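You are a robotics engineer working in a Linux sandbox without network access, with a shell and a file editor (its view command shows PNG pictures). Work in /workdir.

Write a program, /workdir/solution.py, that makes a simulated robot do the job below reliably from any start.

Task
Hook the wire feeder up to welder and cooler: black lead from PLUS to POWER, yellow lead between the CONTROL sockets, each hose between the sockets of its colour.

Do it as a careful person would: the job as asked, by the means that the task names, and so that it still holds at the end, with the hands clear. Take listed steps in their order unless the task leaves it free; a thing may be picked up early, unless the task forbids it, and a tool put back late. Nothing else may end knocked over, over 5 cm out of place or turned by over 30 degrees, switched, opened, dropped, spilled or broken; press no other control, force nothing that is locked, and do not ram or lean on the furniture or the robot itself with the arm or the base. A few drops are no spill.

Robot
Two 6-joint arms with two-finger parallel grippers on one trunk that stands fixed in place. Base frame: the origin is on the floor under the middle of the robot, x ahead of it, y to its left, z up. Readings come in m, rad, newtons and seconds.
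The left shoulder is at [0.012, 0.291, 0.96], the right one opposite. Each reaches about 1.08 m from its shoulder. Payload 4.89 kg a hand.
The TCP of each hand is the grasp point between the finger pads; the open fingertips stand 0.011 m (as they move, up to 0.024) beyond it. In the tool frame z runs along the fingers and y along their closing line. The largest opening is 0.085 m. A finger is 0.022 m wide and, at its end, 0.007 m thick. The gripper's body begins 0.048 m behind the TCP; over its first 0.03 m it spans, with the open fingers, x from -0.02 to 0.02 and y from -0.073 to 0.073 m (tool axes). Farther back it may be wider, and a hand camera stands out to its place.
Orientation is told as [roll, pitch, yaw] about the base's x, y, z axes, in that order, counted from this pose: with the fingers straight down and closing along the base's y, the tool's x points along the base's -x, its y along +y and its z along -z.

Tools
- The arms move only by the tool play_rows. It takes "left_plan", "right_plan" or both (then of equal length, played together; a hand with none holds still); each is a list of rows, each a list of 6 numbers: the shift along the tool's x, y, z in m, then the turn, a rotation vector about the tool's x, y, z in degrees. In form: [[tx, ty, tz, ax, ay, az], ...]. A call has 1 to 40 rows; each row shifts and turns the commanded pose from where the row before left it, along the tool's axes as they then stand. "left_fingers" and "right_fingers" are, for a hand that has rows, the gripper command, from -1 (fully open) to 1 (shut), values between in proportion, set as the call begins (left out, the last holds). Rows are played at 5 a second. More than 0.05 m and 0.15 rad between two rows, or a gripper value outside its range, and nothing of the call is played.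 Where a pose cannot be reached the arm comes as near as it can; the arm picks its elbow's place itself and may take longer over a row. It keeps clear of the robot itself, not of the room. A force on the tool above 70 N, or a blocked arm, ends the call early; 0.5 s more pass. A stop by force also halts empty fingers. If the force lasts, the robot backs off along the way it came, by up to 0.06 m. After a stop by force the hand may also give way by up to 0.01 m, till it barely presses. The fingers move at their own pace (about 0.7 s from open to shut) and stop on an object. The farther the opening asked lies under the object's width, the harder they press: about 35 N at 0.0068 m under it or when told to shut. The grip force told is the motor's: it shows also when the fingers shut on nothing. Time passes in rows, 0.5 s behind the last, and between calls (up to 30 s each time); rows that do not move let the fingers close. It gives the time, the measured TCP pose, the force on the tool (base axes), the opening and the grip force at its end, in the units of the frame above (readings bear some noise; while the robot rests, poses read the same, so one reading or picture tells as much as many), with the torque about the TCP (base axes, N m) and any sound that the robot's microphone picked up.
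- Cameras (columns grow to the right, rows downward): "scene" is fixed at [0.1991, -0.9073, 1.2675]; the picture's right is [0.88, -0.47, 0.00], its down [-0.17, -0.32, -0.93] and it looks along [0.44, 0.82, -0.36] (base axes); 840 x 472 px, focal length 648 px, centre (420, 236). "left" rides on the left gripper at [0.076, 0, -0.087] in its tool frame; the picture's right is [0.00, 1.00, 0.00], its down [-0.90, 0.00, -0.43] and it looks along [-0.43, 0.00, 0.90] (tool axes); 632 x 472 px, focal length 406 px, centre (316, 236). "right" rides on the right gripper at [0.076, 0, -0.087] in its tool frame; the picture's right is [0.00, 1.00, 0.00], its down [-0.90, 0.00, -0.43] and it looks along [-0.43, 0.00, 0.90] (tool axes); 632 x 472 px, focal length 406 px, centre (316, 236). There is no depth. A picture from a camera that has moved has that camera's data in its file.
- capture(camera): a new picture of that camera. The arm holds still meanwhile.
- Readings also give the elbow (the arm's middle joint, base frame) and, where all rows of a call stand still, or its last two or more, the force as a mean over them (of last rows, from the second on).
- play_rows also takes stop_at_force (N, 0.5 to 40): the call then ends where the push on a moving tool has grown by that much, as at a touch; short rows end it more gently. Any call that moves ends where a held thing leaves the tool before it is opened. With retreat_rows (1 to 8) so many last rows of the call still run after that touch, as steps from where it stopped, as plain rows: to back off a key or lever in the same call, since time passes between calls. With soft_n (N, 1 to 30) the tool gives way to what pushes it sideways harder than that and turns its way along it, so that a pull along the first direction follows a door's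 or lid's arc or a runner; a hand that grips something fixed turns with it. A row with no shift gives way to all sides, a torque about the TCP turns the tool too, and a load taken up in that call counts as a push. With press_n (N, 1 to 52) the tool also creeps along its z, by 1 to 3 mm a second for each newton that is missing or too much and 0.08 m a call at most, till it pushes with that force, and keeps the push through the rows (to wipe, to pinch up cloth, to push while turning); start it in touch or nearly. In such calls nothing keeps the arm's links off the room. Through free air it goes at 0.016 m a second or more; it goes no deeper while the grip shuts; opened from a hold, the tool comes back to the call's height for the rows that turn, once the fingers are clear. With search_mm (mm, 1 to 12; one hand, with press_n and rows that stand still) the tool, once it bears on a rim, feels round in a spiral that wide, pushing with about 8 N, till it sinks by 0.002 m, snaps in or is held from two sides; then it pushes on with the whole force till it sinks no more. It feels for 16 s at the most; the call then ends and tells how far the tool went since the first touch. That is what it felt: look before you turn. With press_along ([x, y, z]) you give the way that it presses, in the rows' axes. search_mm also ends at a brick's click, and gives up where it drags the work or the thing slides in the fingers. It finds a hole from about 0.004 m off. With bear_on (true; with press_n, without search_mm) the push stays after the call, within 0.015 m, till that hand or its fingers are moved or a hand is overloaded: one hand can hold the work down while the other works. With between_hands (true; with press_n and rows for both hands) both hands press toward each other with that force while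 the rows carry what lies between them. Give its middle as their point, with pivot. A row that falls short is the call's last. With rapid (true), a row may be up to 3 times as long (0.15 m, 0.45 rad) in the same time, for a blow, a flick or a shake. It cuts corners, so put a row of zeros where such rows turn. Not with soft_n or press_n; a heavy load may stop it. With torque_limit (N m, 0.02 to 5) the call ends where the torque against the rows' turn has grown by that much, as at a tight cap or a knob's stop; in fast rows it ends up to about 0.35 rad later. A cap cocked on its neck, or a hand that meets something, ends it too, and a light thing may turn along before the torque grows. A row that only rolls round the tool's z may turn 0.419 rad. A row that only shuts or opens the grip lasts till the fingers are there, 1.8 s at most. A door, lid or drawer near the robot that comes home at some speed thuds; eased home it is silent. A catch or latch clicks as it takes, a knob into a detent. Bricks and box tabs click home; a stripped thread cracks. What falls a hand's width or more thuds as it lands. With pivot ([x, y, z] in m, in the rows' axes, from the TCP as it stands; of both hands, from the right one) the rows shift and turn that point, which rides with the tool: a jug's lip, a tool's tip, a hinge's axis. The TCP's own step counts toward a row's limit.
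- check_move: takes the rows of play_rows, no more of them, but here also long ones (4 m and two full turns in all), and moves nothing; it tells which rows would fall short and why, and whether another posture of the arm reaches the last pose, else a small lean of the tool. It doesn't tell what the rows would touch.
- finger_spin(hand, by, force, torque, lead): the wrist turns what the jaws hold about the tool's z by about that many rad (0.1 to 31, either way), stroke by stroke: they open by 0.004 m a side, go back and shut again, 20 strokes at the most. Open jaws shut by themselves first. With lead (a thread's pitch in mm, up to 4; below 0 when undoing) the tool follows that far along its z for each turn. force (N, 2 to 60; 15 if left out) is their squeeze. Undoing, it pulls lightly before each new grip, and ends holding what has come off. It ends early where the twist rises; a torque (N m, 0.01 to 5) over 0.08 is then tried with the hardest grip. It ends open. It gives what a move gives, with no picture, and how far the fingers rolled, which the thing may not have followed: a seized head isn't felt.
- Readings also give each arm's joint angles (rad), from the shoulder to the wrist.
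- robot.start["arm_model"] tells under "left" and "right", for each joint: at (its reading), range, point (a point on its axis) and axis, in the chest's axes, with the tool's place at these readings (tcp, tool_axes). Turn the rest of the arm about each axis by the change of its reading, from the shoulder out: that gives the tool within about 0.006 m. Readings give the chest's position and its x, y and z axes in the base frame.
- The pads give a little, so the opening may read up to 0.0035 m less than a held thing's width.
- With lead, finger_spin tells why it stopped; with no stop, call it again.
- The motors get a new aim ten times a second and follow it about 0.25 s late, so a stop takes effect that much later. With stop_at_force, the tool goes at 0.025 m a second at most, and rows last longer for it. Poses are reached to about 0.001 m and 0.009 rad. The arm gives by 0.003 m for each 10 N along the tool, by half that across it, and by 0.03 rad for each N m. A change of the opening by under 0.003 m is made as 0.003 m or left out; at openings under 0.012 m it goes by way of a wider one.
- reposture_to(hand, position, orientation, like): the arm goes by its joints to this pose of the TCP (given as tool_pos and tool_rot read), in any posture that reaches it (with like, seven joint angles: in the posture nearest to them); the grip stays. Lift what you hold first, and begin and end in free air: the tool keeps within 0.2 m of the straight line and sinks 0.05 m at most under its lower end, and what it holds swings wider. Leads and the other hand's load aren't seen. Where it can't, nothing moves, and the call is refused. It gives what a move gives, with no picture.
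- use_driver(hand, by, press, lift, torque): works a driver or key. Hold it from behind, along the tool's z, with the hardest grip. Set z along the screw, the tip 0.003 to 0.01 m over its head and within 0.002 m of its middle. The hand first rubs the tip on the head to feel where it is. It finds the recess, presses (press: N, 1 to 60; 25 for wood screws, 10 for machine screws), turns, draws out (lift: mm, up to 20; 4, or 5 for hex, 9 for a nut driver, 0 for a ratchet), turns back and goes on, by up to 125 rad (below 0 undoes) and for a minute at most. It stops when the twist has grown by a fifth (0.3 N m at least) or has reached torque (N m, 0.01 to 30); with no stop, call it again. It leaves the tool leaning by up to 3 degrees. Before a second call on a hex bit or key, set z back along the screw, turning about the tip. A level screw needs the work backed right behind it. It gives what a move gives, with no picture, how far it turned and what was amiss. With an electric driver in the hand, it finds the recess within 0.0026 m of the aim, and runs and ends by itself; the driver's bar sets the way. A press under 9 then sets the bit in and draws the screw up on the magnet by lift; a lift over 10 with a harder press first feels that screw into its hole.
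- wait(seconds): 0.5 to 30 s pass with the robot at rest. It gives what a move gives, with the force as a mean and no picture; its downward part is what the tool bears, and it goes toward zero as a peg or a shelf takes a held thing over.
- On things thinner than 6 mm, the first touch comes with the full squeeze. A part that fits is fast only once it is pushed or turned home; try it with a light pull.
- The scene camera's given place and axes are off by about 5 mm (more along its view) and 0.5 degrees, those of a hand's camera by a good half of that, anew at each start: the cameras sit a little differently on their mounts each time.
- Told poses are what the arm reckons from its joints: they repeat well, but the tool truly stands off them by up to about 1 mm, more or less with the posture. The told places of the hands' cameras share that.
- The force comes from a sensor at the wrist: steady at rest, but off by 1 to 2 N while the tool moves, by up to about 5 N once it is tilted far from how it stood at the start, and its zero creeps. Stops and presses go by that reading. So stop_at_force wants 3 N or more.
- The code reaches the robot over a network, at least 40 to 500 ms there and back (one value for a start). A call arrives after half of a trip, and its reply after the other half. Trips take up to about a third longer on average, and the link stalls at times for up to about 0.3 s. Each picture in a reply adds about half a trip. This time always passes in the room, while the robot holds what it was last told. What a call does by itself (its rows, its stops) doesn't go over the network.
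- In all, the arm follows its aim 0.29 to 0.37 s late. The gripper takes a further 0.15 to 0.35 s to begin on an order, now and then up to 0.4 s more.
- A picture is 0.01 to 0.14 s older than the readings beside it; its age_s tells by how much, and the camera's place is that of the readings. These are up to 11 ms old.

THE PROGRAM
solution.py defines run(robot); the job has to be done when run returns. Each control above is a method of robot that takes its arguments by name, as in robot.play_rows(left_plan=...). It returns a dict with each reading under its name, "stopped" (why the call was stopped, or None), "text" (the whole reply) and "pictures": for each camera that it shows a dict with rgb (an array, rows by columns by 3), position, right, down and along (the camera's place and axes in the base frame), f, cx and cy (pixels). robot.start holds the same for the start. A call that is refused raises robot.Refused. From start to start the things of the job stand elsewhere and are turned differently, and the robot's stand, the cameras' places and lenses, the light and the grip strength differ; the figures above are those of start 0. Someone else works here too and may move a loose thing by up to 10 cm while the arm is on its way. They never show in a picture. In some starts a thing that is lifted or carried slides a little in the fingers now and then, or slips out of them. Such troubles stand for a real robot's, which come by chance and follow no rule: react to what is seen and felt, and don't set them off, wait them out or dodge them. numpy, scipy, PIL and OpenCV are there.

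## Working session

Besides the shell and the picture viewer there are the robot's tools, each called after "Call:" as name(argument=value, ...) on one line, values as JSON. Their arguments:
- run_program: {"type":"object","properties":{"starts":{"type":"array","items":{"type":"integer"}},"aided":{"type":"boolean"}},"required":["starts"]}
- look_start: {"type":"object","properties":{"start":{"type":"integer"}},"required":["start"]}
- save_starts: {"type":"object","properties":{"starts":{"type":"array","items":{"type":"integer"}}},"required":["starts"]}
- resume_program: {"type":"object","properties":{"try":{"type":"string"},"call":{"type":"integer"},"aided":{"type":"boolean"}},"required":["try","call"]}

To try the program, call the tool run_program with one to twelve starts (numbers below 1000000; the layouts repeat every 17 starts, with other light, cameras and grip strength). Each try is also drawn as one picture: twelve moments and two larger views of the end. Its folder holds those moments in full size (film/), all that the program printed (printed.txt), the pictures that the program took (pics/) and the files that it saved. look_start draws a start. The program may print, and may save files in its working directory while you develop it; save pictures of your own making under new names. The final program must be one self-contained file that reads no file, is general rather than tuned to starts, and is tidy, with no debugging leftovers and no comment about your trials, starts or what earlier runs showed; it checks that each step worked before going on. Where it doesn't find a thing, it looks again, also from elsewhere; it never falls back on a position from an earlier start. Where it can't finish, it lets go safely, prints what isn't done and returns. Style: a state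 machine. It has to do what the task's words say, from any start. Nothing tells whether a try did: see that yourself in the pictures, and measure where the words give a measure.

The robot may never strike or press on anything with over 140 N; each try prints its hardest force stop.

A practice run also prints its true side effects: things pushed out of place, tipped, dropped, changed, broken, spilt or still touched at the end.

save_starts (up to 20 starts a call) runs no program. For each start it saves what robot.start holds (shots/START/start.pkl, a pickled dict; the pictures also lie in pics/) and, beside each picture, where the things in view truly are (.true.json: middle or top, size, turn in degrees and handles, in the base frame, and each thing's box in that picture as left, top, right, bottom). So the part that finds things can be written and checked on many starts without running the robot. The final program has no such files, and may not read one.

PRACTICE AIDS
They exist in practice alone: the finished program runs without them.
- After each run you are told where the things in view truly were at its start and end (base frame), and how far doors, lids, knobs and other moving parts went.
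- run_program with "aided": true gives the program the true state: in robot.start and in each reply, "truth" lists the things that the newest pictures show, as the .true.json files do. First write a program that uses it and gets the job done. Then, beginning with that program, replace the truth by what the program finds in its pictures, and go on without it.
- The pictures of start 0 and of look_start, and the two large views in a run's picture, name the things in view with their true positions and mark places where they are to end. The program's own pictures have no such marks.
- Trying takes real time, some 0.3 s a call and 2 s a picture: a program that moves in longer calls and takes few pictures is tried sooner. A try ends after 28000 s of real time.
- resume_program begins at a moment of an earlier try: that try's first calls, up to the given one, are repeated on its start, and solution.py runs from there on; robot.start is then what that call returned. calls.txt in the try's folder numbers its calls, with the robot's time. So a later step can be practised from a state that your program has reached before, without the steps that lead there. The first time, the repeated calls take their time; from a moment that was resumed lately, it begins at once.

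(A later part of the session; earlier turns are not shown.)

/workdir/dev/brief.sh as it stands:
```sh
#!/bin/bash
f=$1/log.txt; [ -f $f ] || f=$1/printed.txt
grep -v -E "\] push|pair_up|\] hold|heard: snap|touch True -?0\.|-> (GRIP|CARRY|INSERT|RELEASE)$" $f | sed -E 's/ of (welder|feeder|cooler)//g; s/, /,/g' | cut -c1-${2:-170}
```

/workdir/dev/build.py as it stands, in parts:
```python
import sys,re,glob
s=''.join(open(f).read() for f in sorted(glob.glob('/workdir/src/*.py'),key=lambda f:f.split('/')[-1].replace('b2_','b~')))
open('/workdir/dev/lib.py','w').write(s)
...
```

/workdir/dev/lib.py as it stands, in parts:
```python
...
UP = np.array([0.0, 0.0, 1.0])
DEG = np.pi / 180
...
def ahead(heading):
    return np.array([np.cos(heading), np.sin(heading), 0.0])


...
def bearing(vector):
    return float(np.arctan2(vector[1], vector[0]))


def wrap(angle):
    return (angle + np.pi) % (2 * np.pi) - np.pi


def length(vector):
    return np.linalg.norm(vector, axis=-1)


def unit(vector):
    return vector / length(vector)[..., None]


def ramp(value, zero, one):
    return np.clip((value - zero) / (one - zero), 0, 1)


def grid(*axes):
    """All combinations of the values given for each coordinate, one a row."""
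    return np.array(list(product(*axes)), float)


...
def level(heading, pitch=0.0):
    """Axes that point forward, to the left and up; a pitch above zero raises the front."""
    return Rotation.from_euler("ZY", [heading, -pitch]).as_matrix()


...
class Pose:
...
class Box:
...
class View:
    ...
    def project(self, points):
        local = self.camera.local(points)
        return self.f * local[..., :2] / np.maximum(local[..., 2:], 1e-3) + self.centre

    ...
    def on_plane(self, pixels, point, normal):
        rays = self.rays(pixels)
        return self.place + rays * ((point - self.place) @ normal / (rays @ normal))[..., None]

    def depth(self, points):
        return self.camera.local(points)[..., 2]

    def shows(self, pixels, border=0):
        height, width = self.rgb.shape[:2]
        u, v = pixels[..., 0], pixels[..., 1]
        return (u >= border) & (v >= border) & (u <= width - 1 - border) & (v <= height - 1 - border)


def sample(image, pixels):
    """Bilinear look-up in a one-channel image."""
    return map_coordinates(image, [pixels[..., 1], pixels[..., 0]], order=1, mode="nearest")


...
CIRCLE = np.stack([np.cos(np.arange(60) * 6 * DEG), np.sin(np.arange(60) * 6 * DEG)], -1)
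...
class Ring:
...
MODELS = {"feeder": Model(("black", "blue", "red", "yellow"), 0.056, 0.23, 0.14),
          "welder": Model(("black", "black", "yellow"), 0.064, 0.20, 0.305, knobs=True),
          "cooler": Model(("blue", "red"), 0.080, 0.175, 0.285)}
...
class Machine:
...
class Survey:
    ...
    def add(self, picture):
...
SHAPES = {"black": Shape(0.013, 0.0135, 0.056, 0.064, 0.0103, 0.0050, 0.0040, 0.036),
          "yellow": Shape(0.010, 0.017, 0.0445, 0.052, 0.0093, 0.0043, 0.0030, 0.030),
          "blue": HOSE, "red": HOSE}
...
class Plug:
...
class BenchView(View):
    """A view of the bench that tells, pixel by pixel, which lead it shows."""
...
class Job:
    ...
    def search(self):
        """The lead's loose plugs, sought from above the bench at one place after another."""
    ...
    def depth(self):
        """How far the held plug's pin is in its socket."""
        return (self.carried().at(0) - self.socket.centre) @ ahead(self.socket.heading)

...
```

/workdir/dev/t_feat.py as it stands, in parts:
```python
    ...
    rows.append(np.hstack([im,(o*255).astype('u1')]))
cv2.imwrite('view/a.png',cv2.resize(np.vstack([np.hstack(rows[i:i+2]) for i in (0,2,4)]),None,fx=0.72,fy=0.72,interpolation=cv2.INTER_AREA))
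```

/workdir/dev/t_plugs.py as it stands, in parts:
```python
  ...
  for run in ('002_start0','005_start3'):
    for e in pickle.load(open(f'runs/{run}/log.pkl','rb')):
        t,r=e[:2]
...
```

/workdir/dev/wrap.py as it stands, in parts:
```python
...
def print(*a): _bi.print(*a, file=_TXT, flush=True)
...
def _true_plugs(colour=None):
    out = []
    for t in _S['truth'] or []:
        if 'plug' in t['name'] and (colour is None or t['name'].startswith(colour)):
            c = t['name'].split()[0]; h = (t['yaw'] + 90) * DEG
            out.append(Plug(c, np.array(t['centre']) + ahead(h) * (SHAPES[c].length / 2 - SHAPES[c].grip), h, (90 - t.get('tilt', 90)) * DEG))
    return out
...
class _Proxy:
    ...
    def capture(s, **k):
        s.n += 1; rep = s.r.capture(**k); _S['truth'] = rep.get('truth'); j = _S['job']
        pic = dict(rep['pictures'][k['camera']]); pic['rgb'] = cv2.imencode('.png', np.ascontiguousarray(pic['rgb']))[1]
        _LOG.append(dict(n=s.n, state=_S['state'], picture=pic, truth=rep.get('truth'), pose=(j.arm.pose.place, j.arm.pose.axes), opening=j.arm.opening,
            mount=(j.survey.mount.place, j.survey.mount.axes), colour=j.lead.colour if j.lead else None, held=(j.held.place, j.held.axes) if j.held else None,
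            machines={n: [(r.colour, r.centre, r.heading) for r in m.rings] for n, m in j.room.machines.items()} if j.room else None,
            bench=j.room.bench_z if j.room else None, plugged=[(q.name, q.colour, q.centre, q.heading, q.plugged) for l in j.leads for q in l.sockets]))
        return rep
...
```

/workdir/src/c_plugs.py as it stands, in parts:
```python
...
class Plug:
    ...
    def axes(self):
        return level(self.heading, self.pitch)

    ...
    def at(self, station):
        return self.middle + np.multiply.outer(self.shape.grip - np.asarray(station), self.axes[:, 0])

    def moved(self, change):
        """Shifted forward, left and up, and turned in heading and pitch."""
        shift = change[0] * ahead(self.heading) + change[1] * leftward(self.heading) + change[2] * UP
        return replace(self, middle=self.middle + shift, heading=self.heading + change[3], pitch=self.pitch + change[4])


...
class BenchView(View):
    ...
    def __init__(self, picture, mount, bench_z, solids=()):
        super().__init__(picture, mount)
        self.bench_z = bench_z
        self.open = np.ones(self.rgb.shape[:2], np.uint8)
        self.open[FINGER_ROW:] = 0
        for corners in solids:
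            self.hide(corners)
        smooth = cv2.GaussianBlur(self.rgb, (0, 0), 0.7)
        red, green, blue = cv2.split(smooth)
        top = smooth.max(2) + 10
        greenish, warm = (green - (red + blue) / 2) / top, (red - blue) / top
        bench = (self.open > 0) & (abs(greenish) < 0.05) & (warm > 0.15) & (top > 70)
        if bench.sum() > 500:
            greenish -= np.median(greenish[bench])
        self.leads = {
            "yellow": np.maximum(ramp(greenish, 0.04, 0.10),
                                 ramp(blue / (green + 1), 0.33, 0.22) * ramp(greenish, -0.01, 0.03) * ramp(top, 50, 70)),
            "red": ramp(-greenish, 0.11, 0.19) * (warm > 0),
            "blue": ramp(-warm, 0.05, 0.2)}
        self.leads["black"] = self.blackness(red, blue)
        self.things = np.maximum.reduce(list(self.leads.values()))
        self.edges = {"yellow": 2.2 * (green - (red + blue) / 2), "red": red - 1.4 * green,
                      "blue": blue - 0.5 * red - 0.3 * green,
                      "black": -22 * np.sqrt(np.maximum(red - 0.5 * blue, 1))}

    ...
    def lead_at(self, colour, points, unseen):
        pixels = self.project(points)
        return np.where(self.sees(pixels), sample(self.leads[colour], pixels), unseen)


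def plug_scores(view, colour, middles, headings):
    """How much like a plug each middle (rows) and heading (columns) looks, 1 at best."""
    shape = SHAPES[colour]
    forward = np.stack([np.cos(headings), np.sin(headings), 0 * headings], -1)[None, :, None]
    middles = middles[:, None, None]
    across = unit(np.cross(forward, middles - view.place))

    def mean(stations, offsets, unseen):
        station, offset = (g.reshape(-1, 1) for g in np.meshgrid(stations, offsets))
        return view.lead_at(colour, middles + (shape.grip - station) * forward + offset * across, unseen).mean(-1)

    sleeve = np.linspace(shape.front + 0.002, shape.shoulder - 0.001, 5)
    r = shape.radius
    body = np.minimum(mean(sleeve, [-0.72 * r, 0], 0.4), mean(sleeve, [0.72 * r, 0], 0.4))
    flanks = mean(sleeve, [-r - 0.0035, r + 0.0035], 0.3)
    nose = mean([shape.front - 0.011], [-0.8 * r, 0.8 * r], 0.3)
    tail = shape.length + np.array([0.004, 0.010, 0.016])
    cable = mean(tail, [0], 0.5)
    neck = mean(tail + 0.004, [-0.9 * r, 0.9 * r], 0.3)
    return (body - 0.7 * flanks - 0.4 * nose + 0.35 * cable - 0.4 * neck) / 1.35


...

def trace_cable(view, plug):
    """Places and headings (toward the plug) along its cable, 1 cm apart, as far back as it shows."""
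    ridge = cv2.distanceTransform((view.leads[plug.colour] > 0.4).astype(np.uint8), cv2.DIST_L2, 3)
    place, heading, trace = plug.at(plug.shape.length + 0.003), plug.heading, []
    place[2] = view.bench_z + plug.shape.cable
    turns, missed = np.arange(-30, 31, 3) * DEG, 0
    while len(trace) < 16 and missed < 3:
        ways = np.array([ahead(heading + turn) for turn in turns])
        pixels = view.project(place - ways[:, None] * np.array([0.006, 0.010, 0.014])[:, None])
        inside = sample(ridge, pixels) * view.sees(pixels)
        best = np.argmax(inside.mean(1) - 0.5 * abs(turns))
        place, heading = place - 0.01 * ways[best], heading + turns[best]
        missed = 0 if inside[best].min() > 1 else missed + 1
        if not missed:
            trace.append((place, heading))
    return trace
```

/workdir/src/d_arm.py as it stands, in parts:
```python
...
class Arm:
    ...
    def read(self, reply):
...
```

```bash
cd /workdir; grep "^X" runs/008_start3/log.txt | sed -E 's/, /,/g; s/ +/ /g; s/^X //' | awk '/^---/{n++} n==1||n==3||n==8' | cut -c1-200; python3 - <<'E'
import re
for s in (3,4):
    blocks=open(f'runs/008_start{s}/log.txt').read().split('X --- ')[1:]
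    for b in blocks:
        L=[l for l in b.splitlines() if l.startswith('X ')]
        F=[float(re.search(r'F \[([-\d.]+)',l).group(1)) for l in L]; D=[float(re.search(r'tip \[([-\d.]+)',l).group(1)) for l in L]
        print(s,b.split(' [')[0],'snap' if 'SNAP' in L[-1] else 'NO', L[-1].split()[1],'maxF',max(F),'before',D[-2],F[-2],'after',D[-1],F[-1])
E
```

```text
--- feeder POWER ['right_tool_pos','right_tool_rot','right_force','right_mean force','right_ft_torque','right_opening','right_finger_force','right_joint angles','right_elbow',"right joints allow a tur
rest tip [-12.1,-0.5,-0.0] F [0.0,0.0,0.1] M [0.021,-0.002,0.01] pitch -0.04 head -0.19 
rest tip [-12.1,-0.5,-0.0] F [0.1,0.0,0.0] M [-0.002,0.046,-0.012] pitch -0.04 head -0.19 
in tip [1.4,-0.3,-1.0] F [0.9,0.1,0.0] M [0.022,0.187,0.005] pitch -0.04 head -0.19 
fwd tip [3.2,-0.4,-0.5] F [3.7,-0.4,-1.3] M [-0.018,0.097,0.006] pitch -0.15 head -0.19 
fwd tip [5.6,-0.2,-0.1] F [4.1,-1.8,-1.1] M [0.007,0.114,-0.017] pitch -0.09 head -0.04 
fwd tip [6.9,-0.3,-0.2] F [3.7,-1.9,-0.6] M [-0.09,0.112,-0.035] pitch -0.21 head 0.01 
fwd tip [8.0,-0.3,-0.0] F [7.8,-2.2,-1.5] M [-0.026,0.055,-0.026] pitch -0.32 head -0.01 
fwd tip [8.9,-0.3,-0.3] F [11.0,-2.1,-2.3] M [-0.046,-0.031,-0.021] pitch -0.44 head -0.07 
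r1,0 tip [9.2,-0.3,-0.3] F [10.1,-2.2,-3.0] M [-0.075,-0.051,-0.055] pitch -2.04 head 0.18 
r-1,0 tip [9.2,-0.3,-0.3] F [7.0,-2.4,-1.6] M [-0.068,-0.115,-0.042] pitch -0.44 head -0.02 
r-1,0 tip [9.1,-0.2,-0.3] F [7.6,-2.2,-2.2] M [-0.047,-0.021,-0.036] pitch 0.88 head 0.16 
r1,0 tip [9.5,-0.3,-0.2] F [7.8,-2.1,-2.0] M [-0.045,-0.027,-0.03] pitch -0.61 head -0.02 
r0,1 tip [9.6,-0.3,-0.2] F [6.7,-1.1,-1.3] M [-0.069,-0.028,-0.031] pitch -0.32 head 1.11 
r0,-1 tip [9.7,-0.3,-0.3] F [6.9,-1.5,-1.5] M [-0.035,-0.03,-0.043] pitch -0.44 head 0.24 
r0,-1 tip [9.7,-0.3,-0.2] F [6.6,-1.6,-1.0] M [-0.119,-0.007,-0.107] pitch -0.44 head -1.60 
r0,1 tip [9.8,-0.4,-0.1] F [7.4,-1.5,-1.8] M [-0.084,-0.028,-0.021] pitch -0.32 head 0.05 
null tip [9.9,-0.4,-0.2] F [9.9,0.4,-2.4] M [-0.116,-0.006,-0.049] pitch -0.61 head 0.05 
null tip [9.9,-0.4,-0.2] F [13.1,-1.2,-3.2] M [-0.06,0.04,-0.038] pitch -0.84 head 0.20 
null tip [11.9,-0.1,-0.4] F [9.0,-1.1,-0.5] M [-0.061,-0.048,-0.04] pitch -0.84 head 0.21 
null tip [12.7,-0.4,-0.3] F [9.1,0.6,-0.3] M [-0.062,-0.039,-0.035] pitch -0.84 head 0.02 SNAP
--- welder CONTROL ['right_tool_pos','right_tool_rot','right_force','right_mean force','right_ft_torque','right_opening','right_finger_force','right_joint angles','right_elbow',"right joints allow a t
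rest tip [-11.1,-0.2,0.2] F [-0.0,-0.0,0.0] M [0.022,-0.05,0.001] pitch -0.41 head 0.21 
rest tip [-11.1,-0.2,0.2] F [-0.1,-0.0,-0.0] M [0.05,-0.037,0.013] pitch -0.41 head 0.21 
in tip [1.1,0.3,-0.1] F [1.1,0.7,0.2] M [-0.039,-0.03,-0.017] pitch -0.47 head 0.21 
fwd tip [1.7,-0.1,-0.3] F [5.3,-0.9,-0.2] M [-0.034,0.03,-0.023] pitch -0.58 head 0.30 
fwd tip [2.7,-0.2,0.2] F [10.1,-0.6,-1.7] M [-0.074,-0.06,-0.025] pitch -0.81 head 0.30 
r1,0 tip [3.1,-0.1,0.2] F [8.7,0.5,-0.7] M [0.013,-0.03,-0.016] pitch -2.18 head 0.21 
r-1,0 tip [2.9,-0.1,0.6] F [8.3,-0.3,-2.1] M [0.07,-0.066,0.043] pitch -0.58 head 0.06 
r-1,0 tip [3.0,-0.3,0.4] F [7.8,1.0,-2.0] M [0.049,0.001,0.016] pitch 1.02 head -0.02 
r1,0 tip [3.2,-0.3,0.6] F [7.1,0.0,-1.5] M [0.036,0.031,0.021] pitch -0.29 head -0.05 
r0,1 tip [3.5,-0.2,0.8] F [6.2,0.3,-1.1] M [-0.032,-0.102,-0.015] pitch -0.47 head 1.43 
r0,-1 tip [3.8,-0.3,0.6] F [5.0,-0.5,-1.6] M [-0.033,-0.127,0.008] pitch -0.29 head 0.00 
r0,-1 tip [4.0,-0.2,0.7] F [3.9,-1.3,-1.6] M [-0.085,-0.181,-0.057] pitch -0.41 head -1.42 
r0,1 tip [4.2,-0.3,0.6] F [4.0,-1.1,-1.9] M [0.007,-0.184,0.042] pitch -0.01 head 0.23 
null tip [4.3,-0.3,0.6] F [6.6,-0.5,-0.8] M [0.037,-0.137,0.026] pitch -0.81 head -0.28 
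null tip [4.1,-0.3,0.5] F [9.3,0.3,-1.8] M [0.03,-0.146,0.038] pitch -1.55 head -0.36 
null tip [4.4,-0.2,0.4] F [11.5,0.8,-0.3] M [-0.085,-0.041,-0.02] pitch -2.18 head -0.46 
null tip [4.6,-0.4,0.5] F [13.4,-1.3,-1.9] M [-0.025,0.016,-0.003] pitch -2.18 head -0.31 
null tip [4.9,-0.4,0.5] F [15.8,-1.2,-0.7] M [0.016,0.063,0.005] pitch -2.36 head -0.36 
null tip [5.5,-0.4,0.5] F [18.3,0.6,-0.8] M [0.033,0.043,0.022] pitch -2.53 head -0.57 
null tip [5.6,-0.4,0.4] F [19.5,-1.4,-1.0] M [0.055,0.057,0.018] pitch -2.59 head -0.42 
null tip [6.1,-0.4,0.4] F [21.2,0.8,-0.4] M [0.057,0.032,0.032] pitch -2.13 head -0.62 
null tip [9.4,-0.4,0.5] F [17.4,-0.3,-0.2] M [-0.008,0.096,-0.001] pitch -1.78 head -0.43 SNAP
--- feeder IN ['right_tool_pos','right_tool_rot','right_force','right_mean force','right_ft_torque','right_opening','right_finger_force','right_joint angles','right_elbow',"right joints allow a turn a
rest tip [-12.3,0.4,-0.9] F [0.0,-0.0,-0.0] M [-0.041,-0.03,0.001] pitch -0.05 head 0.45 
rest tip [-12.3,0.4,-0.9] F [-0.0,-0.0,0.0] M [-0.007,-0.006,0.01] pitch -0.05 head 0.45 
in tip [2.0,0.5,-0.0] F [1.5,0.7,0.4] M [-0.05,0.096,-0.01] pitch -0.05 head 0.36 
fwd tip [3.1,-0.0,0.1] F [4.3,1.9,-0.1] M [-0.042,0.03,-0.014] pitch -0.17 head 0.26 
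fwd tip [4.3,-0.2,0.1] F [7.1,0.8,-1.6] M [0.006,0.085,0.042] pitch -0.17 head 0.30 
fwd tip [7.1,-0.4,0.3] F [6.0,0.9,-0.4] M [-0.03,0.101,0.013] pitch 0.06 head 0.30 
fwd tip [8.1,-0.1,-0.0] F [7.2,3.0,-0.6] M [-0.036,0.112,0.019] pitch -0.05 head 0.21 
fwd tip [8.8,-0.5,0.1] F [11.4,1.2,-1.8] M [-0.049,0.104,0.017] pitch -0.22 head 0.22 
r1,0 tip [9.1,-0.2,0.2] F [11.0,1.8,-1.7] M [0.061,-0.007,0.085] pitch -1.66 head 0.04 
r-1,0 tip [9.2,-0.1,0.1] F [11.1,0.7,-2.8] M [-0.006,0.101,0.037] pitch -0.45 head 0.01 
r-1,0 tip [9.3,-0.3,0.2] F [11.2,-0.1,-1.7] M [0.076,0.012,0.067] pitch 1.15 head -0.01 
r1,0 tip [9.4,-0.3,0.2] F [9.3,2.1,-2.1] M [0.041,0.006,0.076] pitch -0.17 head 0.28 
r0,1 tip [9.6,-0.0,0.1] F [9.3,2.4,-1.2] M [0.022,0.006,0.07] pitch -0.05 head 1.62 
r0,-1 tip [9.6,-0.4,0.1] F [9.5,1.9,-1.2] M [0.022,0.064,0.062] pitch -0.28 head 0.32 
r0,-1 tip [9.6,-0.1,0.1] F [10.5,1.3,-1.6] M [-0.012,0.124,0.018] pitch -0.17 head -1.36 
r0,1 tip [9.8,-0.3,0.3] F [9.1,1.2,-1.1] M [0.022,0.041,0.044] pitch 0.06 head 0.01 
null tip [9.8,-0.3,0.3] F [10.0,0.7,-1.4] M [0.047,0.035,0.051] pitch 0.06 head 0.01 
null tip [9.7,-0.3,0.2] F [13.3,0.5,-2.0] M [0.01,0.023,0.029] pitch -0.17 head 0.01 
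null tip [9.8,-0.3,0.2] F [16.2,0.6,-2.4] M [0.058,0.049,0.057] pitch -0.28 head -0.01 
null tip [10.3,-0.3,0.2] F [18.4,-1.4,-1.3] M [-0.044,0.068,0.017] pitch -0.17 head -0.44 
null tip [10.7,-0.4,0.1] F [21.4,-1.1,-1.8] M [-0.062,0.052,0.018] pitch -0.34 head -0.55 
null tip [13.1,-0.2,0.3] F [20.5,1.0,-1.1] M [0.063,0.191,0.056] pitch -0.05 head -0.74 SNAP
3 feeder POWER snap null maxF 13.1 before 11.9 9.0 after 12.7 9.1
3 welder PLUS snap null maxF 20.6 before 12.2 19.4 after 13.3 19.3
3 welder CONTROL snap null maxF 21.2 before 6.1 21.2 after 9.4 17.4
3 feeder CONTROL snap null maxF 23.7 before 5.9 23.7 after 9.7 17.2
3 feeder OUT snap null maxF 12.8 before 12.2 9.2 after 12.9 9.1
3 cooler RETURN snap null maxF 15.7 before 9.7 15.7 after 13.0 10.9
3 cooler SUPPLY NO null maxF 24.2 before 15.9 24.2 after 18.3 22.5
3 feeder IN snap null maxF 21.4 before 10.7 21.4 after 13.1 20.5
4 welder PLUS snap null maxF 19.8 before 8.7 19.1 after 11.8 19.8
4 feeder POWER snap null maxF 23.3 before 9.3 23.3 after 12.2 15.1
4 welder CONTROL snap null maxF 18.3 before 9.1 15.3 after 10.1 15.0
4 feeder CONTROL snap null maxF 22.3 before 6.2 22.3 after 9.2 14.4
4 cooler RETURN snap null maxF 13.9 before 10.2 13.9 after 13.2 10.8
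4 feeder OUT snap null maxF 32.2 before 10.1 32.2 after 13.9 28.0
4 cooler SUPPLY NO null maxF 27.8 before 17.4 24.8 after 19.4 22.2
4 feeder IN snap null maxF 13.1 before 12.1 11.2 after 13.3 11.0
```

```bash
cd /workdir && sed -i "s/(90 - t.get('tilt', 90)) \* DEG/(t.get('tilt', 90) - 90) * DEG/" dev/wrap.py && cat > dev/tools.py <<'E'
import pickle,sys,time,glob,os,subprocess
os.chdir('/workdir')
_s=''.join(open(f).read() for f in sorted(glob.glob('src/*.py'),key=lambda f:f.split('/')[-1].replace('b2_','b~')))
exec(_s)
np.set_printoptions(suppress=True,linewidth=200)
def load(run): return pickle.load(open(f'runs/{run}/log.pkl','rb'))
def pic(e):
    p=dict(e['picture']); p['rgb']=cv2.imdecode(p['rgb'],1); return p
def machines(e): return {n:Machine(MODELS[n],[Ring(*r) for r in rs]) for n,rs in e['machines'].items()}
def bview(e,seated=False):
    solids=[b.corners for m in machines(e).values() for b in m.boxes]
    if seated:
        for n,c,ce,h,pl in e['plugged']:
            if pl: solids.append(Box(Pose(ce,level(h)),(-0.05,-0.009,-0.009),(0,0.009,0.009)).corners)
    return BenchView(pic(e),Pose(*e['mount']),e['bench'],solids)
def true_plugs(e,colour=None):
    out=[]
    for t in e['truth'] or []:
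        if 'plug' in t['name'] and (colour is None or t['name'].startswith(colour)):
            c=t['name'].split()[0]; h=(t['yaw']+90)*DEG; p=(t.get('tilt',90)-90)*DEG
            out.append(Plug(c,np.array(t['centre'])+level(h,p)[:,0]*(SHAPES[c].length/2-SHAPES[c].grip),h,p))
    return out
def crop(im,c,r=70,z=3):
    im=np.clip(im,0,255).astype(np.uint8)
    if im.ndim==2: im=np.dstack([im]*3)
    M=np.array([[z,0,z*(r-c[0])],[0,z,z*(r-c[1])]],float)
    return cv2.warpAffine(im,M,(2*r*z,2*r*z),flags=cv2.INTER_CUBIC)
def draw(im,px,c,r=70,z=3,col=(0,255,0)):
    for p in px: cv2.circle(im,tuple(np.round((p-c+r)*z).astype(int).tolist()),1,col,-1)
    return im
def sheet(ims,cols,out='view/a.png'):
    ims=[np.clip(i,0,255).astype(np.uint8) for i in ims]; ims=[np.dstack([i]*3) if i.ndim==2 else i for i in ims]
    while len(ims)%cols: ims.append(ims[0]*0)
    cv2.imwrite(out,np.vstack([np.hstack(ims[i:i+cols]) for i in range(0,len(ims),cols)])[...,::-1])
E
cat > dev/t1.py <<'E'
exec(open('dev/tools.py').read())
ims=[];ed=[];cl=[]
for run,ns in (('007_start3',(36,38)),('007_start0',None),('007_start1',None)):
    L=[e for e in load(run) if e['colour']=='black' and e['state']=='find' and e['pose'][0][2]<0.95]
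    for e in (L[:2] if ns or '0' in run[-1] else L[2:4]):
        v=bview(e); t=min(true_plugs(e,'black'),key=lambda t:length(v.project(t.middle)-[316,150])); c=v.project(t.middle)
        print(run,e['n'])
        ims.append(crop(v.rgb*1.3,c,75,2)); x=v.edges['black']; ed.append(crop((x+260)*1.0,c,75,2)); cl.append(crop(v.leads['black']*255,c,75,2))
sheet(ims+ed+cl,6)
E
python3 dev/t1.py; dev/brief.sh runs/007_start1 | head -24 | cut -c1-150
```

```text
007_start3 36
007_start3 38
007_start0 36
007_start0 38
007_start1 85
007_start1 87
[33] t=53 survey_sockets -> CHOOSE
   mount [-3.7,-1.2,3.6] [-0.11  0.29 -0.17] bench 740.8 [('feeder',43.2,[0.8,0.9,0.7,0.8]),('welder',49.5,[0.6,0.7,0.8]),('cooler',44.7,[0.9,1.0])]
   [36] search black sc 0.85 at [-158,20,10] POWER h 7 err [-1.8,0.2,1.1] h 0.3 pitch -0.1/0.0; black sc 0.81 at [-196,3,10] PLUS h 2 err [-2.9,-1.3,1
   [40] examine black sc 0.99 at [-157,20,10] POWER h 7 err [-1.3,-0.1,0.5] h 0.2 pitch -0.1/0.0
   [40] plan_grip grip open 33 lean 18 clutter 0.00
[64] t=104 insert -> PRESS
   [78] stop: stopped in row 5 (right hand): the held thing left the tool; the commanded pose is now the measured one heard: None {} 
   [83] search black sc 0.90 at [-149,33,10] PLUS h 38 err [-2.3,1.0,0.1] h 0.1 pitch -0.0/0.0
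   [87] examine black sc 0.85 at [-147,33,7] PLUS h 38 err [-0.7,-0.0,-3.7] h 0.5 pitch 3.0/0.0
   [87] plan_grip grip open 33 lean 21 clutter 0.00
black lead: a finger landed on something
[92] t=158 take -> CHOOSE
   [95] search black sc 0.88 at [-149,33,10] PLUS h 37 err [-2.1,1.0,0.1] h -0.0 pitch -0.1/0.0
   [99] examine black sc 0.83 at [-147,33,7] PLUS h 38 err [-0.9,0.1,-3.4] h 0.4 pitch 3.2/0.0
   [99] plan_grip grip open 33 lean 21 clutter 0.00
black lead: a finger landed on something
[107] t=185 take -> CHOOSE
   [110] search black sc 0.90 at [-149,33,10] PLUS h 38 err [-2.4,1.0,0.1] h 0.2 pitch -0.0/0.0
   [114] examine black sc 0.83 at [-147,33,7] PLUS h 38 err [-0.7,-0.2,-3.3] h 0.8 pitch 3.2/0.0
   [114] plan_grip grip open 33 lean 21 clutter 0.00
black lead: a finger landed on something
[122] t=212 take -> CHOOSE
   [125] search black sc 0.89 at [-149,33,10] PLUS h 38 err [-2.5,0.8,0.1] h 0.2 pitch -0.0/0.0
   [129] examine black sc 0.68 at [-147,33,8] PLUS h 39 err [-1.0,0.4,-2.6] h 1.0 pitch 3.5/0.0
```

View /workdir/view/a.png

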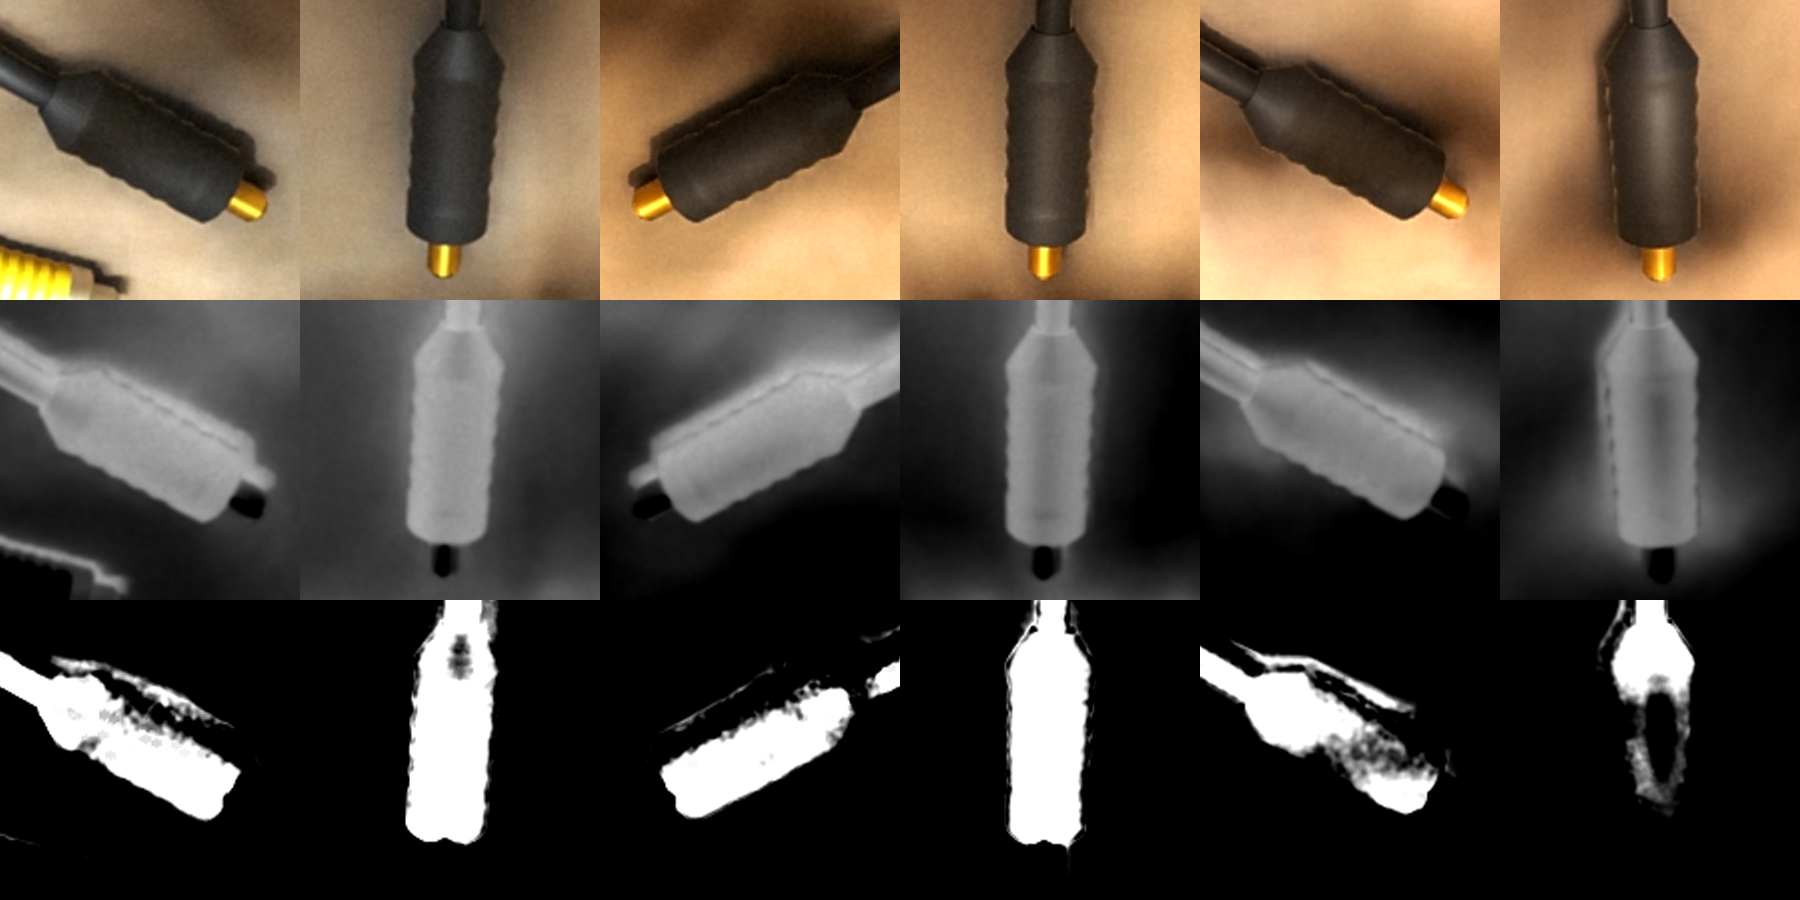

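```bash
cd /workdir && python3 - <<'E'
s=open('src/c_plugs.py').read()
a=s.index('def plug_scores'); b=s.index('def trace_cable')
s=s[:a]+'''def plug_scores(view, colour, middles, forwards):
    """How much like a plug each middle with each forward direction looks, 1 at best."""
    shape = SHAPES[colour]
    middles, forwards = middles[:, None, None], forwards[None, :, None]
    across = unit(np.cross(forwards, middles - view.place))

    def mean(stations, offsets, unseen):
        station, offset = grid(stations, offsets).T[..., None]
        return view.lead_at(colour, middles + (shape.grip - station) * forwards + offset * across, unseen).mean(-1)

    sleeve = np.linspace(shape.front + 0.002, shape.shoulder - 0.001, 5)
    r = shape.radius
    body = np.minimum(mean(sleeve, [-0.72 * r, 0], 0.4), mean(sleeve, [0.72 * r, 0], 0.4))
    flanks = mean(sleeve, [-r - 0.0035, r + 0.0035], 0.3)
    nose = mean([shape.front - 0.011], [-0.8 * r, 0.8 * r], 0.3)
    tail = shape.length + np.array([0.004, 0.010, 0.016])
    cable = mean(tail, [0], 0.5)
    neck = mean(tail + 0.004, [-0.9 * r, 0.9 * r], 0.3)
    return (body - 0.7 * flanks - 0.4 * nose + 0.35 * cable - 0.4 * neck) / 1.35


def spot_plugs(view, colour):
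    """Likely plugs of one colour, placed as if they lay on the bench, the best first."""
    shape = SHAPES[colour]
    rows, columns = np.nonzero((view.leads[colour] * view.open)[::2, ::2] > 0.5)
    middles = view.on_plane(2.0 * np.column_stack([columns, rows]), (view.bench_z + shape.radius) * UP, UP)
    middles = middles[(view.depth(middles) > 0.05) & (view.depth(middles) < 0.7)]
    middles = middles[np.unique(np.round(middles[:, :2] / 0.002), axis=0, return_index=True)[1]]
    around = np.pad(CIRCLE[::5], ((0, 0), (0, 1))) * shape.radius
    filled, wider = (view.lead_at(colour, middles[:, None] + k * around, 0.35).mean(1) for k in (0.75, 1.8))
    order = np.argsort(0.5 * wider - filled)[:900]
    middles = middles[order[filled[order] > 0.5]]
    forwards = np.array([ahead(heading) for heading in np.arange(0, 360, 7.5) * DEG])
    scores, plugs = plug_scores(view, colour, middles, forwards), []
    for k in np.argsort(-scores.max(1)):
        if scores[k].max() < 0.4 or len(plugs) == 6:
            break
        if all(length(middles[k] - plug.middle) > 0.02 for plug in plugs):
            plugs.append(Plug(colour, middles[k], bearing(forwards[scores[k].argmax()]), 0.0, scores[k].max()))
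    return plugs


def outline_of(view, plug, rims, count):
    """Points on the outline of a turned part with these rims (station, radius), in the plug's axes,
    their pixels and the outline's normals."""
    local = np.concatenate([np.column_stack([np.full(len(CIRCLE), plug.shape.grip - s), CIRCLE * r]) for s, r in rims])
    pose = plug.pose
    pixels = view.project(pose.points(local))
    hull = cv2.convexHull(pixels.astype(np.float32), returnPoints=False)[:, 0]
    hull = np.r_[hull, hull[0]]
    run = np.r_[0, np.cumsum(length(np.diff(pixels[hull], axis=0)))]
    steps = np.linspace(0, run[-1], count, endpoint=False)
    points = np.column_stack([np.interp(steps, run, local[hull, k]) for k in range(3)])
    flat = view.project(pose.points(points))
    normals = unit(np.roll(flat, -1, 0) - np.roll(flat, 1, 0) + 1e-9)[:, ::-1] * [1, -1]
    return points, flat, normals * np.sign(((flat - flat.mean(0)) * normals).sum(1))[:, None]


def visible_outlines(view, plug):
    """The parts of a plug's outline that should show as edges, each with the image to seek them in."""
    shape, scale = plug.shape, view.f / max(view.depth(plug.middle), 0.05)
    sleeve = outline_of(view, plug, [(shape.front, shape.radius), (shape.shoulder, shape.radius), (shape.length, shape.neck)], 90)
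    cable = view.project(plug.at(shape.length + np.arange(0, 0.014, 0.001)))
    keep = cKDTree(cable).query(sleeve[1])[0] > (shape.cable + 0.0015) * scale
    if plug.colour != "black":
        return [(view.edges[plug.colour], *(part[keep] for part in sleeve))]
    keep &= sleeve[0][:, 2] > -0.35 * shape.radius      # the underside merges with the plug's shadow
    pin = outline_of(view, plug, [(0, 0.003), (0.002, 0.0045), (shape.pin, 0.0045)], 45)
    clear = np.array([cv2.pointPolygonTest(sleeve[1].astype(np.float32), tuple(pixel), True) < -1 for pixel in pin[1]])
    return [(view.edges["black"], *(part[keep] for part in sleeve)), (view.edges["brass"], *(part[clear] for part in pin))]


def trace_outline(view, plug, reach):
    """Outline points, their normals, the edges found along these within `reach`, and their weights."""
    span = np.clip(reach * view.f / view.depth(plug.middle), 2, 25)
    offsets, traces = np.arange(-span - 2, span + 2, 0.2), []
    for image, points, flat, normals in visible_outlines(view, plug):
        values = sample(image, flat[:, None] + normals[:, None] * offsets[:, None])
        fall = -gaussian_filter1d(values, 4, axis=1, order=1, mode="nearest") / 0.2
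        best = (fall * np.exp(-0.5 * (offsets / span) ** 2)).argmax(1)
        strength = fall[np.arange(len(best)), best]
        weights = ramp(strength, 1, 12) * (view.shows(flat, 3) & (strength > 3) & (abs(offsets[best]) < span))
        traces.append((points, normals, flat + normals * offsets[best][:, None], weights))
    return [np.concatenate(column) for column in zip(*traces)]


def fit_plug(views, plug, spread, reaches=(0.005, 0.003, 0.0015, 0.001)):
    """Fits a plug's outline in all views. `spread` is how far it may differ from `plug`, in the
    terms of Plug.moved. The score is the share of the outline that matches, in the worst view."""
    def misses(p):
        pose = plug.moved(p).pose
        return [((view.project(pose.points(points)) - found) * normals).sum(1) + p[5]
                for view, (points, normals, found, _) in zip(views, traces)]

    def residuals(p):
        return np.concatenate([miss * trace[3] for miss, trace in zip(misses(p), traces)] + [2.0 * p / spread])

    def soft_edges(squares):
        """A Cauchy loss for the edges, a plain one for the expected pose."""
        grown = 1 + squares
        loss = np.array([np.log(grown), 1 / grown, -1 / grown ** 2])
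        loss[:, -6:] = [squares[-6:], np.ones(6), np.zeros(6)]
        return loss

    spread, p = np.r_[spread, 0.3], np.zeros(6)
    for reach in reaches:
        traces = [trace_outline(view, plug.moved(p), reach) for view in views]
        p = least_squares(residuals, p, loss=soft_edges, f_scale=max(0.6, reach * 700), x_scale=spread, max_nfev=15).x
    share = min(((abs(miss) < 1.2) & (trace[3] > 0)).mean() for miss, trace in zip(misses(p), traces))
    return replace(plug.moved(p), score=share)


ON_BENCH = np.array([0.01, 0.01, 0.0002, 20 * DEG, 0.5 * DEG])
ANYWHERE = np.array([0.01, 0.01, 0.008, 20 * DEG, 15 * DEG])


def find_plugs(view, colour):
    """The loose plugs of one colour that a view shows, the clearest first."""
    plugs = []
    for guess in spot_plugs(view, colour):
        plug = fit_plug([view], guess, ON_BENCH)
        likeness = plug_scores(view, colour, plug.middle[None], plug.axes.T[:1])[0, 0]
        plugs.append(replace(plug, score=(likeness + plug.score) / 2))
    plugs.sort(key=lambda plug: -plug.score)
    return [p for k, p in enumerate(plugs) if all(length(p.middle - q.middle) > 0.012 for q in plugs[:k])]


def triangulate(first, second, guess):
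    """Where a plug that the first view shows is along its line of sight: a stiff cable may hold it off the bench."""
    ray = unit(first.place - guess.middle)
    middles = guess.middle + np.arange(0, 0.066, 0.003)[:, None] * ray / ray[2]
    forwards = unit(guess.axes[:, 0] + np.linspace(-0.6, 0.6, 9)[:, None] * ray)
    scores = plug_scores(second, guess.colour, middles, forwards)
    k, j = np.unravel_index(scores.argmax(), scores.shape)
    raised = Plug(guess.colour, middles[k], bearing(forwards[j]), np.arcsin(forwards[j, 2]))
    return max((fit_plug([first, second], start, ANYWHERE) for start in (guess, raised)), key=lambda plug: plug.score)


def settle_plug(views, plug):
    """The closest fit of a plug, laid flat on the bench where the views bear that out."""
    plug = fit_plug(views, plug, ANYWHERE)
    resting = views[0].bench_z + plug.shape.radius
    if max(plug.at([plug.shape.front, plug.shape.shoulder])[:, 2]) < resting + 0.002:
        return fit_plug(views, replace(plug, middle=np.r_[plug.middle[:2], resting], pitch=0.0), ON_BENCH, (0.002, 0.001))
    return plug


'''+s[b:]
s=s.replace('''"black": -22 * np.sqrt(np.maximum(red - 0.5 * blue, 1))}''','''"black": -22 * np.sqrt(np.maximum(red - 0.5 * blue, 1)), "brass": 250 * (red - 2 * blue) / (red + 30)}''')
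open('src/c_plugs.py','w').write(s)
E
cat > dev/t_exam.py <<'E'
exec(open('dev/tools.py').read())
rows=[]
for run in sys.argv[1:]:
    L=load(run); done=set()
    for i in range(2,len(L)):
        o,a,b=L[i-2:i+1]
        if not all(e['state']=='find' for e in (o,a,b)) or o['pose'][0][2]<1.0 or a['pose'][0][2]>0.98 or b['pose'][0][2]>0.98: continue
        c=b['colour']; vb=bview(b); T=true_plugs(b,c)
        if not T: continue
        t=min(T,key=lambda t:length(vb.project(t.middle)-[316,130]))
        key=(c,*np.round(t.middle,2))
        if key in done: continue
        done.add(key); vo=bview(o,True); va=bview(a); t0=time.time()
        P=find_plugs(vo,c)
        if not P: print(run,b['n'],c,'none'); continue
        g=min(P,key=lambda p:length(vo.project(p.middle)-vo.project(t.middle)))
        p1=triangulate(vo,va,g); free=fit_plug([va,vb],p1,ANYWHERE); p=settle_plug([va,vb],p1)
        f=lambda p:f"{p.score:.2f} {np.round(t.pose.local(p.middle)*1e3,1)} {wrap(p.heading-t.heading)/DEG:.0f} {(p.pitch-t.pitch)/DEG:.1f}"
        if c=='black' or p.score<0.8 or abs(t.pitch)>0.03 or t.middle[2]>0.752:
            print(run[2:],b['n'],c[:3],f"z{(t.middle[2]-0.74-t.shape.radius)*1e3:.0f} p{t.pitch/DEG:.0f} | {g.score:.2f} | {f(p1)} | {f(free)} | {f(p)} {time.time()-t0:.1f}s")
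E
python3 dev/t_exam.py 006_start3 007_start0 007_start1 007_start2 007_start3 008_start4
```

```text
6_start3 38 bla z-0 p0 | 0.86 | 0.92 [-1.5 -0.2 -1.5] 1 2.1 | 0.89 [-1.6  0.3 -0.6] -0 1.0 | 0.93 [-1.7  0.5  0.4] -0 0.1 0.3s
6_start3 78 bla z1 p0 | 0.96 | 1.00 [-1.3  1.2 -2. ] 2 3.0 | 0.80 [-1.4  1.4 -1.7] 1 2.5 | 0.90 [-1.4  1.7 -0.6] 0 0.1 0.2s
7_start0 38 bla z-0 p0 | 0.87 | 0.95 [-0.9 -0.1 -0.5] -1 2.6 | 0.96 [-1.  -0.5  0. ] -0 1.3 | 0.97 [-1.4 -0.7  1.5] 0 0.0 0.2s
7_start0 83 bla z1 p0 | 0.90 | 0.97 [-0.9  0.5 -1.7] 1 2.2 | 0.89 [-0.7  0.4 -2. ] 1 2.3 | 0.69 [-1.2  0.9  0.5] 1 -0.1 0.2s
7_start0 298 blu z0 p0 | 0.92 | 0.80 [ 0.1  0.2 -0.1] 1 -0.5 | 0.78 [-0.5 -0.6  1. ] 0 0.5 | 0.78 [-0.6 -0.6  1.2] 0 0.0 0.3s
7_start0 328 blu z5 p-13 | 0.99 | 0.74 [-0.5  0.4  0. ] -1 -1.4 | 0.67 [-0.2 -0.  -0.4] -1 -0.3 | 0.67 [-0.2 -0.  -0.4] -1 -0.3 0.2s
7_start0 350 blu z25 p17 | 1.00 | 1.00 [-0.7  0.2  0.2] 3 -1.6 | 1.00 [-0.8 -0.2 -0.4] 2 -3.1 | 1.00 [-0.8 -0.2 -0.4] 2 -3.1 0.2s
7_start1 40 bla z-0 p0 | 0.83 | 0.96 [-1.3  0.  -0.1] 1 2.3 | 0.97 [-1.1 -0.1 -0.1] 1 1.8 | 0.98 [-1.2  0.1  1. ] 0 0.1 0.2s
7_start1 87 bla z1 p0 | 0.88 | 0.98 [-1.2  0.7 -1.7] 1 2.8 | 0.75 [-1.   0.3 -2.5] 1 3.7 | 0.79 [-1.6  0.9 -0. ] 0 0.1 0.2s
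7_start1 144 yel z-0 p0 | 1.00 | 0.63 [-0.5 -0.2  0.5] 0 0.6 | 0.63 [-0.6  0.   0.8] 0 1.1 | 0.63 [-0.7  0.1  1.1] 0 0.0 0.3s
7_start1 452 blu z21 p-1 | 1.00 | 1.00 [-0.6  1.1  0.6] 1 -0.4 | 1.00 [-0.2  0.8  0.2] 1 -0.6 | 1.00 [-0.2  0.8  0.2] 1 -0.6 0.3s
7_start2 38 bla z-0 p0 | 0.75 | 0.92 [ 1.3 -1.1 -1.3] 2 3.8 | 0.93 [ 1.2 -0.8 -0.2] 1 2.2 | 0.94 [ 1.1 -0.5  1.5] 0 0.0 0.3s
7_start2 69 bla z1 p-1 | 0.83 | 0.97 [ 0.1 -1.8 -0.7] 0 2.7 | 0.72 [ 0.4 -2.4 -1.6] 1 3.6 | 0.87 [ 0.  -1.8  0.4] -0 1.0 0.2s
7_start3 38 bla z-0 p0 | 0.87 | 0.93 [-1.4  0.1 -1.1] 1 2.2 | 0.89 [-1.4  0.4 -0.4] -0 1.1 | 0.90 [-1.5  0.5  0.4] -0 0.1 0.3s
7_start3 104 bla z1 p0 | 0.50 | 0.00 [-520.1 -666.9   -1.2] -38 2.5 | 0.00 [-520.1 -666.9   -1.2] -38 2.5 | 0.00 [-520.1 -666.9   -0.5] -38 0.0 0.2s
7_start3 208 yel z1 p0 | 0.48 | 0.00 [ 106.3 -481.6    1. ] 9 10.7 | 0.00 [ 106.3 -481.6    1. ] 9 10.7 | 0.00 [ 106.3 -481.6    1. ] 9 10.7 0.4s
8_start4 38 bla z-0 p0 | 0.85 | 0.98 [-0.4 -1.9  0.2] 1 1.8 | 0.84 [-0.4 -2.1 -0.2] 1 2.1 | 0.92 [-0.5 -1.6  1.7] 1 -0.0 0.3s
8_start4 87 bla z1 p0 | 0.82 | 0.92 [ 0.7 -0.5 -0.6] -1 1.6 | 0.89 [ 0.7 -0.5 -0.6] -0 1.0 | 0.96 [ 0.4 -0.6  0.7] -0 0.0 0.2s
8_start4 284 red z2 p-4 | 0.99 | 1.00 [-0.7 -0.5  0.6] -1 0.8 | 1.00 [-0.4 -0.9  0. ] -1 0.5 | 1.00 [-0.3 -0.9 -0. ] -0 3.8 0.4s
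```

```bash
cd /workdir && cat > dev/t_hold.py <<'E'
exec(open('dev/tools.py').read())
for run in sys.argv[1:]:
    L=[e for e in load(run) if e['state'] in ('carry','take') and e['held']]; ref=None; out=[]
    for e in L:
        v=bview(e); pose=Pose(*e['pose'])@Pose(*e['held']); c=Plug(e['colour'],pose.place,bearing(pose.axes[:,0]),np.arcsin(pose.axes[2,0]))
        s=fit_plug([v],c,np.array([0.004,0.002,0.003,1*DEG,8*DEG]))
        d=np.r_[c.pose.local(s.middle)[[0,2]]*1e3,(s.pitch-c.pitch)/DEG,(c.pose.local(s.at(0)))[2]*1e3]
        T=true_plugs(e,c.colour); t=min(T,key=lambda t:length(t.middle-c.middle))
        td=np.r_[c.pose.local(t.middle)[[0,2]]*1e3,(t.pitch-c.pitch)/DEG]
        key=tuple(e['held'][0])
        if ref is None or ref[0]!=key: ref=(key,d,td,s.score); continue
        out.append(f"{c.colour[:3]} {ref[3]:.1f}/{s.score:.1f} {np.round(d-ref[1],1).tolist()} T{np.round(td-ref[2]).astype(int).tolist()}".replace(', ',','))
    print(run[2:],' | '.join(out))
E
python3 dev/t_hold.py 007_start0 007_start1 007_start2 007_start3 008_start4
```

```text
7_start0 bla 0.5/0.4 [-0.7,0.4,-1.1,-0.3] T[0,0,0] | bla 0.7/0.4 [-2.3,2.0,-3.7,-0.3] T[-1,0,0] | yel 0.6/0.3 [-0.1,2.4,9.6,7.4] T[0,-1,0] | yel 0.6/0.4 [0.4,-0.1,-1.0,-0.6] T[1,1,0] | red 0.8/1.0 [0.4,0.1,0.6,0.4] T[0,0,1] | red 0.7/0.9 [0.6,0.2,0.7,0.6] T[0,1,0] | blu 0.6/1.0 [0.4,-0.8,0.6,-0.4] T[0,0,0]
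7_start1 bla 0.6/0.3 [-1.8,2.3,-3.4,0.2] T[0,-1,0] | yel 0.5/0.3 [-0.3,2.6,9.9,7.8] T[0,1,0] | yel 0.5/0.6 [-0.3,-0.0,-0.4,-0.3] T[0,0,0] | red 0.7/0.9 [0.1,-0.6,0.8,-0.2] T[0,0,0] | blu 0.8/0.8 [-0.2,0.3,0.3,0.5] T[1,0,0]
7_start2 bla 0.6/0.4 [-0.7,0.9,-3.1,-1.0] T[0,1,0] | bla 0.7/0.4 [-0.6,1.6,-2.0,0.3] T[0,0,0] | yel 0.6/0.4 [-0.1,2.8,12.4,9.3] T[0,0,0] | yel 0.6/0.5 [0.6,-0.3,-0.1,-0.3] T[0,0,0] | red 0.8/1.0 [0.7,-0.4,1.5,0.4] T[-1,0,0] | red 0.8/0.9 [-0.3,0.4,-0.2,0.4] T[0,0,0] | blu 1.0/1.0 [-0.7,0.0,-0.5,-0.2] T[-1,0,0] | blu 0.9/1.0 [-0.0,-0.4,0.5,-0.1] T[1,0,0]
7_start3 bla 0.6/0.6 [0.1,-0.1,0.8,0.4] T[0,-1,0] | bla 0.6/0.6 [-0.3,0.3,-0.4,0.0] T[0,1,0] | yel 0.7/0.8 [0.4,-0.3,1.1,0.2] T[-1,0,1] | yel 0.8/0.8 [0.4,-0.1,0.7,0.3] T[0,1,0] | red 0.9/0.9 [-0.1,-0.3,-0.2,-0.4] T[0,0,0] | red 0.9/0.9 [-0.4,0.5,-0.4,0.3] T[0,0,0] | blu 0.8/1.0 [0.0,-0.1,0.1,-0.0] T[0,0,0] | blu 0.7/1.0 [0.1,-0.3,-0.2,-0.3] T[0,0,0]
8_start4 bla 0.7/0.5 [-0.2,1.1,-2.5,-0.4] T[0,1,0] | bla 0.6/0.4 [0.0,3.8,3.4,5.9] T[0,0,0] | yel 0.6/0.5 [-0.1,-0.1,0.8,0.3] T[-1,-1,0] | yel 0.3/0.6 [0.5,-2.0,-7.0,-5.7] T[0,0,0] | red 0.9/0.8 [-1.4,0.9,-1.3,0.2] T[0,0,0] | red 0.9/1.0 [0.4,0.4,-1.8,-0.6] T[0,-1,0] | blu 0.9/1.0 [-0.1,-0.1,0.9,0.4] T[0,0,0] | blu 0.9/1.0 [-0.1,0.2,-0.5,-0.1] T[0,0,0]
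```

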